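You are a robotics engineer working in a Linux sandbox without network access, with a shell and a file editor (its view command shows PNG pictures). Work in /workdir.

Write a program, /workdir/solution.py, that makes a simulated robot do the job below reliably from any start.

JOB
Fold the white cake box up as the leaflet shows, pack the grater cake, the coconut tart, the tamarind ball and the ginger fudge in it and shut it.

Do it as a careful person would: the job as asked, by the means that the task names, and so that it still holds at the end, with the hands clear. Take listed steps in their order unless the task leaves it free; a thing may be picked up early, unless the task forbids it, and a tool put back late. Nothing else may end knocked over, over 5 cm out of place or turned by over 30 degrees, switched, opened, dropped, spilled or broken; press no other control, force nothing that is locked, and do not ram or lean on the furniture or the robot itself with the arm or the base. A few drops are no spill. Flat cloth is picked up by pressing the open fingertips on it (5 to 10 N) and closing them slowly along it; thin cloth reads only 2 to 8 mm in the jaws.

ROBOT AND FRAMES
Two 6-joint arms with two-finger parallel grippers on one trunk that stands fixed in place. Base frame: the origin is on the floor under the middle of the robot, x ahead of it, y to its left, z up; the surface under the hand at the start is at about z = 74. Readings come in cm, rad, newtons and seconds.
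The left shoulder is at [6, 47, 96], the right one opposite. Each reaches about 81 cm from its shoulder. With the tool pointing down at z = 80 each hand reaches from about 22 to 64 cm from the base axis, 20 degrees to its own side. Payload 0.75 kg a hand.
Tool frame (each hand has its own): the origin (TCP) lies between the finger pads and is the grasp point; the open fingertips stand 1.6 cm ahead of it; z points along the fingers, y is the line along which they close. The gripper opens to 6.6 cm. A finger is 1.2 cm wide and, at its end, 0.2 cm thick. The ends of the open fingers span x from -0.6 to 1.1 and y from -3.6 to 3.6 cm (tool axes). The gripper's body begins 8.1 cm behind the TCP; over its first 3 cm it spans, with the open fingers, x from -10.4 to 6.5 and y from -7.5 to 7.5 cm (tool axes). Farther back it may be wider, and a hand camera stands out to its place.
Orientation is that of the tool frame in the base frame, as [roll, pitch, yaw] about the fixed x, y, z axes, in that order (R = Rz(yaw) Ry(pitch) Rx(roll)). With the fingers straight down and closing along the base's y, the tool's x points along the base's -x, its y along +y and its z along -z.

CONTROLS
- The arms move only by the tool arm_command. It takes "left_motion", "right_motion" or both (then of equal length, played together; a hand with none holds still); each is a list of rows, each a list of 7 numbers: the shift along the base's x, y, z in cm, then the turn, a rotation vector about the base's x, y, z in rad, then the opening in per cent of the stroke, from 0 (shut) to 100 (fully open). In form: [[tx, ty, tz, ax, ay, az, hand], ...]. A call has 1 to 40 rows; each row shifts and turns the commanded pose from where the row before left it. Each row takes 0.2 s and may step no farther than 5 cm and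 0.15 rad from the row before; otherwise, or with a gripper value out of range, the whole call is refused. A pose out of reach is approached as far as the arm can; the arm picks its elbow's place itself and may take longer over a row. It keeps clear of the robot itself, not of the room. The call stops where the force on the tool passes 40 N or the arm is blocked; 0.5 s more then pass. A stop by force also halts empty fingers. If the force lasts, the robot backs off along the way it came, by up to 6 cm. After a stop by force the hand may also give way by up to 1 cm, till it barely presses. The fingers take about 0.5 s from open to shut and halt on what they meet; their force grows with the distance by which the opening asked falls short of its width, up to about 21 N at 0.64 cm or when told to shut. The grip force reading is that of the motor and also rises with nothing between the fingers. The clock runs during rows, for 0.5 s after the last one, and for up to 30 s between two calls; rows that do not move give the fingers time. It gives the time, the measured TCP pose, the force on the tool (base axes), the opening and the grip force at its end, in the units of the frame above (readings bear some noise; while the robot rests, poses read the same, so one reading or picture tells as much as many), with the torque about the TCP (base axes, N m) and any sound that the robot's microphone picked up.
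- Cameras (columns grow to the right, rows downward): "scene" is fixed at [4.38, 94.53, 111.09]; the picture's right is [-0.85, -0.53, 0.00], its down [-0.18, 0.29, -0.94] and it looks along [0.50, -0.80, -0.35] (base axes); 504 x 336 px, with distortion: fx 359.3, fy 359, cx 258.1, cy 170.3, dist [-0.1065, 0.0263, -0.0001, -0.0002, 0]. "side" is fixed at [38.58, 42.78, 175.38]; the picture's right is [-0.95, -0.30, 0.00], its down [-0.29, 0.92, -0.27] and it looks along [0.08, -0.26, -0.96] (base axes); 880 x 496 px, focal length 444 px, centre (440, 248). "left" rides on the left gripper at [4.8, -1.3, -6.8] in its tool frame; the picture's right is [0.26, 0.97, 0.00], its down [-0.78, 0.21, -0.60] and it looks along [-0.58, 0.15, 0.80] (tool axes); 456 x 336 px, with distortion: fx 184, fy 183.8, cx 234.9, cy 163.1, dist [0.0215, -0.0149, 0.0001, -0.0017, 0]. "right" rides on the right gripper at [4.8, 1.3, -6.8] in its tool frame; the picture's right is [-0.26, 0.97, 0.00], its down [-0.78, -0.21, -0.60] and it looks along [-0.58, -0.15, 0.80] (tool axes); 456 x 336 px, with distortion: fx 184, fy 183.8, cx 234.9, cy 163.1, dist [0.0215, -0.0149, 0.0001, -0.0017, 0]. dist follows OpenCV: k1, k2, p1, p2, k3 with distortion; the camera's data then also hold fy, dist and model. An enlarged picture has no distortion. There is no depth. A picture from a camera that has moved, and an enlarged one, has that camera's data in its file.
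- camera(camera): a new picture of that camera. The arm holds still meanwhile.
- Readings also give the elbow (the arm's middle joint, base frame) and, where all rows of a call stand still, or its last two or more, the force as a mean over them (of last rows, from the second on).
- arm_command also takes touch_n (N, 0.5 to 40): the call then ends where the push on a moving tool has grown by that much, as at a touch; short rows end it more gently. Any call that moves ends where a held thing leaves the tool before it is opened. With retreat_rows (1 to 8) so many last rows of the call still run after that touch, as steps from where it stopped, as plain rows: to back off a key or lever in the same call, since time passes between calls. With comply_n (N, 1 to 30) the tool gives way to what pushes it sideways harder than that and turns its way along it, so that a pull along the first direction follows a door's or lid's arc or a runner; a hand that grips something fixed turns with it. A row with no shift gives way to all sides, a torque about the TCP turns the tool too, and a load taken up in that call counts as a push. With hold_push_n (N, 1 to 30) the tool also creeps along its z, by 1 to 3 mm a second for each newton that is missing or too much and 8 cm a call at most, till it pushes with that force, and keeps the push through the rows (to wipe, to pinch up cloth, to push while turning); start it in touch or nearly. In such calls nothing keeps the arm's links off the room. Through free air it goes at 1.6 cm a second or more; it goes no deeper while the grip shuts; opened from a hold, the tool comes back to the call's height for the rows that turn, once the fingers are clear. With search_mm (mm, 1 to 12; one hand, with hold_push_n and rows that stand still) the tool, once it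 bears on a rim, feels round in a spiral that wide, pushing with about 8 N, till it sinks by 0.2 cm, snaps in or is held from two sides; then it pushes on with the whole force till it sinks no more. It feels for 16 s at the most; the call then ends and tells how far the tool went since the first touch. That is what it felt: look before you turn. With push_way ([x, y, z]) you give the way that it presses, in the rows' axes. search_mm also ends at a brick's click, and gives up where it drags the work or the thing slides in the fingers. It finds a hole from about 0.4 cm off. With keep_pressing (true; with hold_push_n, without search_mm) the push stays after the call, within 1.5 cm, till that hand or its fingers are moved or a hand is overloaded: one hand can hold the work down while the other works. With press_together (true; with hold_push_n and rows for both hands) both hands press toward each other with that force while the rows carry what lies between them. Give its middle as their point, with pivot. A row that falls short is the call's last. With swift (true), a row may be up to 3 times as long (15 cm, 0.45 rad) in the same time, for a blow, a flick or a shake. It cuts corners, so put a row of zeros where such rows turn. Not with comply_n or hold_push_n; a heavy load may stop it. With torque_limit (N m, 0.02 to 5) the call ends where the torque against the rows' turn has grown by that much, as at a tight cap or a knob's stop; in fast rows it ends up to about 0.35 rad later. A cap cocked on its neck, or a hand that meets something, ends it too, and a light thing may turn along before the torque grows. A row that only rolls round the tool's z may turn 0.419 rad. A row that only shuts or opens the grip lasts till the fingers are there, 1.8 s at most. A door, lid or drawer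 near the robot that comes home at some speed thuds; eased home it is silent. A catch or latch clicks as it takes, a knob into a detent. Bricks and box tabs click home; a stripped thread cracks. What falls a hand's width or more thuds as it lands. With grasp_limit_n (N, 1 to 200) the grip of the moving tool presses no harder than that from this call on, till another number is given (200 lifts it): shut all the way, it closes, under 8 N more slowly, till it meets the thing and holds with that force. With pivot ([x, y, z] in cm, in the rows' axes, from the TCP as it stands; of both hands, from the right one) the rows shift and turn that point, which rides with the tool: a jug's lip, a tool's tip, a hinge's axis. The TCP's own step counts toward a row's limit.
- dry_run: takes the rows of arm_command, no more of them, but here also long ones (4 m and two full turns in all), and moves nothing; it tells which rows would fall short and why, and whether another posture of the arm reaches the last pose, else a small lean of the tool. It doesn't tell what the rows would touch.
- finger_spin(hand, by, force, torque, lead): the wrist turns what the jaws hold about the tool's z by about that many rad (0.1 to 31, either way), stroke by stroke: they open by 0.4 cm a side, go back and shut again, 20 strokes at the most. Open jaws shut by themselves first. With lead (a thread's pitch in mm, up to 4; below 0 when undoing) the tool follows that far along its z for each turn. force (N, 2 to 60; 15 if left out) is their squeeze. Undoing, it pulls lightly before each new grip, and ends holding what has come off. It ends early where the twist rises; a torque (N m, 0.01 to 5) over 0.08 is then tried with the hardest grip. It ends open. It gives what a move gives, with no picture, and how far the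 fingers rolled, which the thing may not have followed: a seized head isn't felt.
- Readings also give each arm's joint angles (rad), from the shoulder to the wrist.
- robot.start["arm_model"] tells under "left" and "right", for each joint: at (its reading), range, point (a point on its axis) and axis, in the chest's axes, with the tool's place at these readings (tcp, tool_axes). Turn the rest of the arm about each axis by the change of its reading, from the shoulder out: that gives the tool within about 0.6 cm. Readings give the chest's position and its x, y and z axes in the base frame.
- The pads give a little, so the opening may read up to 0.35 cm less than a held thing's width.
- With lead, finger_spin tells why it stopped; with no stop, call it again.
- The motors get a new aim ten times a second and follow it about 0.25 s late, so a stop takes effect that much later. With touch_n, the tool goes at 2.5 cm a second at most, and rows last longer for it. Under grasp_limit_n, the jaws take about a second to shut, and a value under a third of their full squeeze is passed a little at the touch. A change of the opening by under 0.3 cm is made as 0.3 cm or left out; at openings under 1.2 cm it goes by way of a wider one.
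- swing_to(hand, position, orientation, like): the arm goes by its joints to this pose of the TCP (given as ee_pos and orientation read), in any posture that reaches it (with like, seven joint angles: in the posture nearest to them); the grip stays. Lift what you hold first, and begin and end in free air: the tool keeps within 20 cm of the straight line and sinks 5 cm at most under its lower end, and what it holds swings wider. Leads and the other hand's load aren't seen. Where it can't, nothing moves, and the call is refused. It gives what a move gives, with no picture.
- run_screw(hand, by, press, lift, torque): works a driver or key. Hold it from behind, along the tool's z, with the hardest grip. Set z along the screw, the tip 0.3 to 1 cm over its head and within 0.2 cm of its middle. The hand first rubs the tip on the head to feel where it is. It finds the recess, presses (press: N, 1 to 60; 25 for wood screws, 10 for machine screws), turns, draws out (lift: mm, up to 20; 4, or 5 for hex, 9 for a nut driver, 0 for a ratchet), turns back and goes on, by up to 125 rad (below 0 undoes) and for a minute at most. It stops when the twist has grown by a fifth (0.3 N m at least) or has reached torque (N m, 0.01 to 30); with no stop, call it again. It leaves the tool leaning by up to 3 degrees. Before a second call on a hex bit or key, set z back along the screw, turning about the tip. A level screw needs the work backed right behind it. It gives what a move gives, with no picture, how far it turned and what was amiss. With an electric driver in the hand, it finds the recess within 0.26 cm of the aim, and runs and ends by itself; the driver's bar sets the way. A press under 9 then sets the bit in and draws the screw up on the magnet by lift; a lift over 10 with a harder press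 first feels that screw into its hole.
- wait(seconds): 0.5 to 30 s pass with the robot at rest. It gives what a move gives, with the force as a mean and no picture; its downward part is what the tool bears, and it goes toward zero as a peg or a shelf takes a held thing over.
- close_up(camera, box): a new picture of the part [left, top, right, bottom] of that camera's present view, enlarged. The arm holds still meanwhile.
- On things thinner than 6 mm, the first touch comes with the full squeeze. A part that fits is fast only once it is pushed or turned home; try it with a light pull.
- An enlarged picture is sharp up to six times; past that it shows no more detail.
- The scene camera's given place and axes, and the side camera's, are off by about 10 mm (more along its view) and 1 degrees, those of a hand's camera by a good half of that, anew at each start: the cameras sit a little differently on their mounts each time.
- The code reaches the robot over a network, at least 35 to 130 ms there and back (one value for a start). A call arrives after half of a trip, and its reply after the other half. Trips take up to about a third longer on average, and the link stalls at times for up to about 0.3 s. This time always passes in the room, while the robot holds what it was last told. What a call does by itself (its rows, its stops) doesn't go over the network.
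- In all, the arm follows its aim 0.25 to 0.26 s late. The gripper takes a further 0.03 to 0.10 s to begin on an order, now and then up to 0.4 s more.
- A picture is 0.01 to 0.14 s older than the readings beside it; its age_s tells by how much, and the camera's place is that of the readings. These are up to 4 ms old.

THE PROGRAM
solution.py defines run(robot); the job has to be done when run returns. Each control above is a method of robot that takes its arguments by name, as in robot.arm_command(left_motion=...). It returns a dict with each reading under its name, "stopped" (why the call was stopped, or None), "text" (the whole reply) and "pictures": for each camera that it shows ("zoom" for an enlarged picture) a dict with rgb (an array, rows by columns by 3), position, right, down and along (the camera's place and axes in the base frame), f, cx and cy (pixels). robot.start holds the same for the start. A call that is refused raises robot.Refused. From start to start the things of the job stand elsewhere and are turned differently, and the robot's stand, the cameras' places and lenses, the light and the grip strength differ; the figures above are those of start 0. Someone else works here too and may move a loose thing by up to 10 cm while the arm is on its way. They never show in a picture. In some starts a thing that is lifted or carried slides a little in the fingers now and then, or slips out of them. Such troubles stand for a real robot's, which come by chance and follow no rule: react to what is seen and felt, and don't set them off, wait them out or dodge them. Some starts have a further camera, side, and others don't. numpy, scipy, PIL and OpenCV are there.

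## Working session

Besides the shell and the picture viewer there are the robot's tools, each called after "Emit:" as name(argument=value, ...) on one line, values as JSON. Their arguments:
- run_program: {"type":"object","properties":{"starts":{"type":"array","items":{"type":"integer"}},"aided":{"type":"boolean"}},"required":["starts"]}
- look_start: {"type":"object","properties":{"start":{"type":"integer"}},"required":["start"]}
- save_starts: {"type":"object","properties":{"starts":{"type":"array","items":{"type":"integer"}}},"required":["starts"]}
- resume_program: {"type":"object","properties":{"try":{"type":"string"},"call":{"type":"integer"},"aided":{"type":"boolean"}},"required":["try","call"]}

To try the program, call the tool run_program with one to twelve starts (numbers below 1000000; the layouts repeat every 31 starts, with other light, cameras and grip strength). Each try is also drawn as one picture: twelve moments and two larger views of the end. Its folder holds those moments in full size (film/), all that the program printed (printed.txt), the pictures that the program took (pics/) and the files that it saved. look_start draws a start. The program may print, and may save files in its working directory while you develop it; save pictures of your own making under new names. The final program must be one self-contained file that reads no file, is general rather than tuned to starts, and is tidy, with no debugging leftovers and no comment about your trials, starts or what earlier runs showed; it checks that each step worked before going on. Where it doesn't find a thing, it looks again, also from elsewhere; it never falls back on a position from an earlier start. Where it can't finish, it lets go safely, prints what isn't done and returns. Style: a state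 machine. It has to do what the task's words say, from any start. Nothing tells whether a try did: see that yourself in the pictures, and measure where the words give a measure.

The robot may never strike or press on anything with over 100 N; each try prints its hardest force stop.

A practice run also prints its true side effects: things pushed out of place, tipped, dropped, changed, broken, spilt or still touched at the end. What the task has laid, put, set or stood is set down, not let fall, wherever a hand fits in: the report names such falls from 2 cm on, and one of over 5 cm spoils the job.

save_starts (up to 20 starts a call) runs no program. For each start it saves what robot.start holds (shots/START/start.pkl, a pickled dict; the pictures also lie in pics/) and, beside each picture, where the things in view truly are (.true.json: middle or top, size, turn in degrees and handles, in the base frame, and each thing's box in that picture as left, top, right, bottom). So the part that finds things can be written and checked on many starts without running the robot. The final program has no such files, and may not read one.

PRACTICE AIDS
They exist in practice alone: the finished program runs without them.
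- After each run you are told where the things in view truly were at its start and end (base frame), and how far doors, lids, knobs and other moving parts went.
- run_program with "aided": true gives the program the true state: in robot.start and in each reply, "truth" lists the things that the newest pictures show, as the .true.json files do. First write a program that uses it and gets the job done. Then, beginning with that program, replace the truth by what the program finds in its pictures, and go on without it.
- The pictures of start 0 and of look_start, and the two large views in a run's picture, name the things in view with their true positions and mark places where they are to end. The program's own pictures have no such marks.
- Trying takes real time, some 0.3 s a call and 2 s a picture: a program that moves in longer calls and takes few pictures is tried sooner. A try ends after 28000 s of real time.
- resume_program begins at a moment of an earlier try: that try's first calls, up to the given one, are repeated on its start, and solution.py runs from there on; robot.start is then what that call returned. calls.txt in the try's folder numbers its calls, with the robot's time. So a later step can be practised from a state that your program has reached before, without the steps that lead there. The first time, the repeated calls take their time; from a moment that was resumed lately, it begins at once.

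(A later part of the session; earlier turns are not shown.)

```bash
cd /workdir; ls; ls src exp tools | head -120; wc -l src/*.py; cat mk.sh
```

```text
__pycache__
exp
mk.sh
pics
runs
shots
solution.py
src
start0
tools
view
exp:
arm.py
core_old.py
crease_back.py
crease_old.py
dbg.py
dbg2.py
e1.py
e10.py
e11.py
e12.py
e13.py
e14.py
e15.py
e16.py
e17.py
e18.py
e19.py
e2.py
e20.py
e21.py
e22.py
e23.py
e24.py
e25.py
e26.py
e27.py
e28.py
e29.py
e3.py
e30.py
e31.py
e32.py
e33.py
e34.py
e35.py
e36.py
e37.py
e38.py
e39.py
e4.py
e40.py
e41.py
e42.py
e43.py
e44.py
e45.py
e46.py
e47.py
e48.py
e49.py
e5.py
e50.py
e51.py
e52.py
e53.py
e54.py
e55.py
e56.py
e57.py
e58.py
e59.py
e6.py
e60.py
e61.py
e62.py
e63.py
e64.py
e65.py
e66.py
e67.py
e68.py
e69.py
e7.py
e70.py
e71.py
e72.py
e73.py
e74.py
e75.py
e76.py
e77.py
e78.py
e79.py
e8.py
e9.py
kin.py
lib.py
model0.py
ops.py
ops2.py
ops2_old.py
s1.py
s2.py
s3.py
s4.py
s5.py
s6.py
s7.py
s8.py

src:
bench.py
box.py
core.py
job.py
room.py
sight.py
ways.py

tools:
arm.py
cal.py
edges.py
hist.py
layouts.py
mont.py
out.sh
pics.py
pk.py
  119 src/bench.py
   95 src/box.py
  283 src/core.py
  293 src/job.py
  103 src/room.py
  336 src/sight.py
  156 src/ways.py
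 1385 total
#!/bin/bash
# mk.sh script.py [run call]
cd /workdir && { cat src/core.py src/box.py src/sight.py src/room.py src/ways.py src/bench.py src/job.py exp/dbg2.py "$1"; 
if [ -n "$2" ]; then python3 -c "
import pickle,glob
print('STATE=%r'%pickle.load(open(glob.glob('runs/$2*/states.pkl')[0],'rb'))[$3])"; fi; } > solution.py && python3 -m py_compile solution.py
```

```bash
cd /workdir; cat src/core.py src/box.py
```

```text
import re
from contextlib import suppress
from functools import partial
from itertools import product

import numpy as np
import cv2
from scipy.linalg import block_diag
from scipy.spatial.transform import Rotation

TABLE = 74.0
UP = np.array([0., 0., 1.])
STROKE = 6.6
TIP = 1.6
FLIP = np.diag([-1., -1., 1.])
HANGING = np.diag([-1., 1., -1.])


class Setback(Exception):
    """A step did not go as it should."""


# ---------------------------------------------------------------- geometry

def unit(v):
    v = np.asarray(v, float)
    return v / np.linalg.norm(v)


def spin(v):
    """Rotation matrix of a rotation vector."""
    return cv2.Rodrigues(np.asarray(v, float))[0]


def rotvec(R):
    return Rotation.from_matrix(R).as_rotvec()


def yawed(degrees):
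    return spin([0, 0, np.radians(degrees)])


def wrapped(degrees):
    return (degrees + 180) % 360 - 180


def polar(degrees, radius=1.):
    return radius * np.array([np.cos(np.radians(degrees)), np.sin(np.radians(degrees))])


def frame(z, y):
    """Tool axes with the fingers along z that close along y."""
    z = unit(z)
    y = unit(y - z * (z @ y))
    return np.array([np.cross(y, z), y, z]).T


# ---------------------------------------------------------------- arms

class Kinematics:
    """Closed-form model of one arm, used to choose postures that keep off the joints' ends."""
    JOINTS, AMPLE = [0, 1, 3, 4, 5, 6], .25
    FRICTION = np.array([.003, .0175, .009, .004, .005, .004])
    HULL = np.array([[0, 7.5, -8.1], [0, -7.5, -8.1], [0, 7.5, -11], [0, -7.5, -11], [-10.4, 2, -8.1],
                     [-10.4, -2, -8.1], [6.5, 2.5, -6.5], [6.5, -2.5, -6.5], [0, 0, -20]])

    def __init__(self, model, chest, room):
        self.room, self.errors = room, np.zeros(6)
        self.at = np.array(model['at'])[self.JOINTS]
        self.low, self.high = np.array(model['range'])[self.JOINTS].T
        self.axes = np.array([unit(a) for a in np.array(model['axis'])[self.JOINTS]])
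        self.points = np.array(model['point'])[self.JOINTS] + chest
        self.shoulder, elbow, wrist = self.points[[1, 2, 4]]
        u, _, v = np.linalg.svd(np.array(model['tool_axes']).T)
        self.tool = u @ v
        self.offset = self.tool.T @ (np.array(model['tcp']) + chest - wrist)
        self.upper, self.fore = np.linalg.norm(elbow - self.shoulder), np.linalg.norm(wrist - elbow)
        self.zero = self.arm_angles(wrist)
        self.wrist_axes = frame(self.axes[3], self.axes[4])
        self.straight = self.tool.T @ spin(self.axes[4] * self.at[4]) @ self.wrist_axes

    def arm_angles(self, wrist):
        d = wrist - self.shoulder
        n, a, b = np.linalg.norm(d), self.upper, self.fore
        lift = np.arccos(np.clip((a * a + n * n - b * b) / (2 * a * n), -1, 1))
        bend = np.arccos(np.clip((a * a + b * b - n * n) / (2 * a * b), -1, 1))
        return np.array([np.arctan2(d[1], d[0]) * self.axes[0, 2], -np.arcsin(d[2] / n) - lift, -bend])

    def chain(self, q):
        """Axis and point of each joint at the angles q, and the turn and shift of the last link."""
        R, origin, joints = np.eye(3), np.zeros(3), []
        for axis, point, angle in zip(self.axes, self.points, q - self.at):
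            joints.append((R @ axis, R @ point + origin))
            R = R @ spin(axis * angle)
            origin = joints[-1][1] - R @ point
        return joints, R, origin

    def orientation(self, q):
        return self.chain(q)[1] @ self.tool

    def displaced(self, q, change, p, R):
        """Where a pose that rides on the hand goes when the joints change from q."""
        (_, A, a), (_, B, b) = self.chain(q), self.chain(q + change)
        return B @ A.T @ (p - a) + b, B @ A.T @ R

    def command(self, q, p, R, sense):
        """The pose to ask for so that the tool truly rests at (p, R), given the joints' errors and friction."""
        lever = np.linalg.norm((p - R @ self.offset - self.shoulder)[:2]) / 45
        return self.displaced(q, self.FRICTION * [1, lever, 1, 1, 1, 1] * sense - self.errors, p, R)

    def postures(self, p, R, near):
        """Both wrist solutions for a pose, the one nearer to the joints `near` first."""
        d = self.arm_angles(p - R @ self.offset) - self.zero
        A = spin(self.axes[0] * d[0]) @ spin(self.axes[1] * d[1]) @ spin(self.axes[2] * d[2])
        M = self.wrist_axes.T @ A.T @ R @ self.straight
        a, b, c = np.arctan2(M[1, 2], M[0, 2]), np.arccos(np.clip(M[2, 2], -1, 1)), np.arctan2(M[2, 1], -M[2, 0])
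        found = []
        for w in ((a, b, c), (a + np.pi, -b, c + np.pi)):
            q = np.r_[self.at[:3] + d, self.at[3] + w[0], w[1], self.at[5] + w[2]]
            q[[3, 5]] += 2 * np.pi * np.round((near - q)[[3, 5]] / (2 * np.pi))
            found.append(q)
        return sorted(found, key=lambda q: np.abs(q - near).sum())

    def margin(self, q, p, R):
        """Room (about rad) to the joints' ends, the wrist's dead point and what stands around."""
        q, stretch = q - self.errors, self.upper + self.fore - np.linalg.norm(p - R @ self.offset - self.shoulder)
        return min((q - self.low).min(), (self.high - q).min(), stretch / 3, abs(q[4]) - .12,
                   self.room.clearance(p + self.HULL @ R.T))

    def follow(self, q, way):
        """Joints at the end of straight moves through the poses, and the least margin on the way."""
        worst = np.inf
        for (p, R, *_), (P, Q, *_) in zip([way[0]] + way[:-1], way):
            turn = rotvec(Q @ R.T)
            n = int(max(np.linalg.norm(P - p) / 5, np.linalg.norm(turn) / .2)) + 1
            for k in range(1, n + 1):
                pose = p + (P - p) * k / n, spin(turn * k / n) @ R
                q = self.postures(*pose, q)[0]
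                worst = min(worst, self.margin(q, *pose))
        return q, worst

    def posture(self, p, R):
        return max(self.postures(p, R, np.zeros(6)), key=lambda q: q[4])

    def best(self, way, variants):
        """Of {variant: cost}, the one whose way(*variant) has most room for its cost, and that score."""
        best = -np.inf, None
        for variant in sorted(variants, key=variants.get):
            if self.AMPLE - variants[variant] > best[0]:
                poses = way(*variant)
                room = min(self.follow(self.posture(*poses[0][:2]), poses)[1], self.AMPLE)
                best = max(best, (room - variants[variant], variant), key=lambda found: found[0])
        return best


class Hand:
    """One arm: its readings, the opening last asked of it and the way in which each joint last moved."""

    def __init__(self, rig, name, start):
        self.rig, self.name = rig, name
        self.kin = Kinematics(start['arm_model'][name], np.array(start['chest position']), rig.room)
        self.opening, self.sense = min(STROKE, self.width), np.zeros(6)

    @property
    def pose(self):
        """Where the tool truly is."""
        p, angles = (np.array(self.rig.now[self.name + key], float) for key in ('_ee_pos', '_orientation'))
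        return self.kin.displaced(self.joints, self.kin.errors, p, Rotation.from_euler('xyz', angles).as_matrix())

    p = property(lambda self: self.pose[0])
    R = property(lambda self: self.pose[1])
    joints = property(lambda self: np.array(self.rig.now[self.name + '_joint angles'])[Kinematics.JOINTS])
    q = property(lambda self: self.joints + self.kin.errors)
    tip = property(lambda self: self.p + TIP * self.R[:, 2])
    width = property(lambda self: self.rig.now[self.name + '_width'])
    force = property(lambda self: np.array(self.rig.now[self.name + '_ft_force']))

    def poses(self, way, step):
        """Short steps from here through waypoints (position, orientation, opening[, least rows]); None keeps a value."""
        p, R, w = self.p, self.R, self.opening
        yield p, R, w
        for P, Q, W, *least in way:
            P, Q, W = (p if P is None else P), (R if Q is None else Q), (w if W is None else W)
            turn = rotvec(Q @ R.T)
            n = int(max(np.ceil(np.linalg.norm(P - p) / step), np.ceil(np.linalg.norm(turn) / .13), 1, *least))
            for k in np.arange(1, n + 1) / n:
                yield p + (P - p) * k, spin(turn * k) @ R, w + (W - w) * k
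            p, R, w = P, Q, W

    def rows(self, way, step):
        """Rows for a way, each ahead of the wanted pose by what the joints' friction takes."""
        rows, q, last = [], self.q, None
        for p, R, w in self.poses(way, step):
            q, before = self.kin.postures(p, R, q)[0], q
            if last:
                self.sense = np.clip(self.sense + (q - before) / .0015, -1, 1)
            aim = self.kin.command(q, p, R, self.sense)
            if last:
                shift, turn = aim[0] - last[0], rotvec(aim[1] @ last[1].T)
                n = int(max(np.linalg.norm(shift) / 4.9, np.linalg.norm(turn) / .149)) + 1
                rows += [[float(x) for x in (*shift / n, *turn / n, np.clip(w / STROKE * 100, 0, 100))]] * n
            last, self.opening = aim, w
        return rows

    def move(self, way, **options):
        self.rig.move({self: way}, **options)

    def shift(self, d, opening=None, rows=1, **options):
        self.move([(self.p + d, None, opening, rows)], **options)

    def grip(self, opening, rows=4, **options):
        self.move([(None, None, opening, rows)], **options)

    def push(self, way, force, toward=-UP, **options):
        """Follow a way while pushing with a force."""
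        self.move(way, hold_push_n=force, push_way=[float(x) for x in toward], **options)

    def press(self, force, rows=8, **options):
        self.push([(None, None, None, rows)], force, **options)

    def reach(self, pose, within=.2):
        """Go to a pose through free air, and trim till the reading agrees."""
        p, R, opening = pose[:3]
        for _ in range(3):
            self.move([(p, R, opening, 2)])
            if np.linalg.norm(p - self.p) < within and np.linalg.norm(rotvec(R @ self.R.T)) < within / 6:
                return
        if np.linalg.norm(p - self.p) > within + 1.2:
            raise Setback('the %s hand did not get to its pose' % self.name)

    def fly(self, pose, height):
        """Rise to a height over the table or more, cross to above a pose while the wrist turns, and sink to it."""
        (p, R, opening), q0 = pose[:3], self.q
        q = self.kin.posture(p, R)
        n = int(np.abs(q - q0).max() / .4) + 1

        def way(z):
            a, b = (np.r_[x[:2], max(x[2], TABLE + z)] for x in (self.p, p))
            across = [(a + (b - a) * k / n, self.kin.orientation(q0 + (q - q0) * k / n), opening) for k in range(1, n)]
            return [(a, self.R, None)] + across + [(b, R, opening), (p, R, opening)]
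        z = max(height + np.array([0, 5, 10]), key=lambda z: min(self.kin.follow(q0, way(z))[1], .05))
        self.move(way(z), step=3.5)

    def let_go(self, opening=3.5, back=6.):
        self.move([(None, None, opening, 3), (self.p - back * self.R[:, 2], None, None, 3)])


class Rig:
    """The robot with its latest readings."""

    def __init__(self, robot):
        self.robot, self.now, self.room, self.clicks = robot, dict(robot.start), Room(), 0
        self.hands = self.left, self.right = Hand(self, 'left', robot.start), Hand(self, 'right', robot.start)

    def call(self, control, **arguments):
        try:
            reply = getattr(self.robot, control)(**arguments)
        except self.robot.Refused as refusal:
            raise Setback(str(refusal)) from refusal
        self.now.update(reply)
        self.clicks += sum(line.count('click') for line in reply['text'].splitlines() if line.startswith('heard'))
        return reply

    def move(self, ways, step=2., laden=False, **options):
        """Play the hands' ways together. Card may slip from between the fingers on the way, a load may not."""
        rows = {hand: hand.rows(way, step) for hand, way in ways.items()}
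        before = {hand: hand.q for hand in ways}
        n = max(map(len, rows.values()))
        for own in rows.values():
            own += [[0.] * 6 + own[-1][6:]] * (n - len(own))
        k = 0
        while k < n:
            reply = self.call('arm_command', **{h.name + '_motion': r[k:k + 40] for h, r in rows.items()}, **options)
            lost = not laden and re.search(r'row (\d+).*left the tool', reply['text'])
            if reply['stopped']:
                for hand in ways:
                    hand.sense = np.zeros(6)
                if not lost:
                    raise Setback(reply['stopped'])
            k += max(int(lost[1]), 1) if lost else 40
        if 'hold_push_n' in options:
            for hand, q in before.items():
                hand.sense = np.clip(hand.sense + (hand.q - q) / .003, -1, 1)


# ---------------------------------------------------------------- the box

CARD = .3


def mirrored(half):
    return half + [(-x, y) for x, y in half[::-1]]


def blank():
    """The flat blank, cm: name -> (parent, point on the crease, way out from it, outline). Y runs toward the lid."""
    panels = {
        'base': (None, (0, 0), (0, 1), mirrored([(8.15, -8.65), (8.15, 8.65)])),
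        'front wall': ('base', (0, -8.65), (0, -1), mirrored([(8.25, -13.56), (8.25, -8.65)])),
        'wall top': ('front wall', (0, -13.56), (0, -1), mirrored([(7.85, -14.24), (7.85, -13.56)])),
        'inner wall': ('wall top', (0, -14.24), (0, -1), mirrored([(7.55, -18.87), (7.55, -14.24)])),
        'back wall': ('base', (0, 8.65), (0, 1), mirrored([(8.12, 8.65), (8.12, 13.59)])),
        'lid': ('back wall', (0, 13.59), (0, 1), mirrored([(7.72, 13.59), (7.72, 29.86)])),
        'lid flap': ('lid', (0, 29.86), (0, 1), mirrored([(7.25, 29.86), (6.05, 33.83)]))}
    for side, s in (('left ', -1), ('right ', 1)):
        for name, parent, crease, out, outline in (
                ('side', 'base', (8.15, 0), (1, 0), [(8.15, -8.35), (13.05, -8.35), (13.05, 8.35), (8.15, 8.35)]),
                ('front ear', side + 'side', (8.15, -8.33), (0, -1),
                 [(8.44, -14.27), (11.8, -14.27), (12.8, -12.3), (12.8, -8.33), (8.44, -8.33)]),
                ('back ear', side + 'side', (8.15, 8.33), (0, 1),
                 [(8.44, 8.33), (12.8, 8.33), (12.8, 11.94), (11.8, 13.92), (8.44, 13.92)]),
                ('lid wing', 'lid', (7.66, 0), (1, 0), [(7.66, 14.2), (9.3, 14.85), (10.15, 15.8), (10.9, 17.1),
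                                                        (11.76, 18.66), (11.76, 27.5), (7.66, 29.05)])):
            panels[side + name] = (parent, (s * crease[0], crease[1]), (s * out[0], out[1]),
                                   [(s * x, y) for x, y in outline[::s]])
    return panels


PANELS = blank()
DEPTH = {name: ((np.array(outline) - crease) @ out).max() for name, (_, crease, out, outline) in PANELS.items()}


class Box:
    """Where the box stands (middle of the base's underside, axes) and how far each crease is folded, in degrees."""

    def __init__(self, origin, axes, folds=()):
        self.origin, self.axes = np.array(origin, float), axes
        self.folds = {**dict.fromkeys(PANELS, 0.), **dict(folds)}

    yaw = property(lambda self: np.degrees(np.arctan2(self.axes[1, 0], self.axes[0, 0])))

    def folded(self, folds):
        return Box(self.origin, self.axes, {**self.folds, **folds})

    def stood(self, x, y, yaw):
        return Box([x, y, TABLE], yawed(yaw), self.folds)

    def drawn(self, y, goal):
        """Where the flat blank trails to when the point y of its middle line is drawn to a goal."""
        start, tail = self.at(0, y), self.at(0, 6.7 - 230 / (y - 6.7))
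        length = np.linalg.norm(tail - start)
        for point in np.linspace(start, goal, 20):
            tail = point + unit(tail - point) * length
        along = unit(tail - goal) * -np.sign(y)
        return self.stood(*(goal - along * y)[:2], np.degrees(np.arctan2(-along[0], along[1])))

    def tipped(self, name, angle):
        """The box with its base raised about one of the lid's creases, while the lid stays where it is."""
        point, axes = self.crease(name)
        turn = spin(-axes[:, 1] * np.radians(angle))
        return Box(point + turn @ (self.origin - point), turn @ self.axes, {**self.folds, name: self.folds[name] + angle})

    def level(self):
        """The box with its base flat on the table, let down about the back crease."""
        point = self.crease('back wall')[0] - yawed(self.yaw) @ [0, PANELS['back wall'][1][1], 0]
        return self.stood(*point[:2], self.yaw)

    def corners(self, names=PANELS):
        return np.array([self.at(x, y, CARD, name) for name in names for x, y in PANELS[name][3]])

    def placement(self, name):
        """Turn and shift that take a panel from the flat blank to where it is."""
        parent, crease, out, _ = PANELS[name]
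        if parent is None:
            return self.axes, self.origin
        R, t = self.placement(parent)
        turn, crease = spin(np.radians(self.folds[name]) * np.array([out[1], -out[0], 0.])), np.r_[crease, CARD / 2]
        return R @ turn, t + R @ (crease - turn @ crease)

    def at(self, x, y, z=0., on='base'):
        R, t = self.placement(on)
        return t + R @ [x, y, z]

    def crease(self, name, along=0.):
        """A point under a crease, and axes in which the unfolded panel lies toward -x."""
        parent, (x, y), (u, v), _ = PANELS[name]
        R, t = self.placement(parent)
        return t + R @ [x + along * abs(v), y + along * abs(u), 0], R @ np.array([[-u, v, 0], [-v, -u, 0], [0, 0, 1.]])
```

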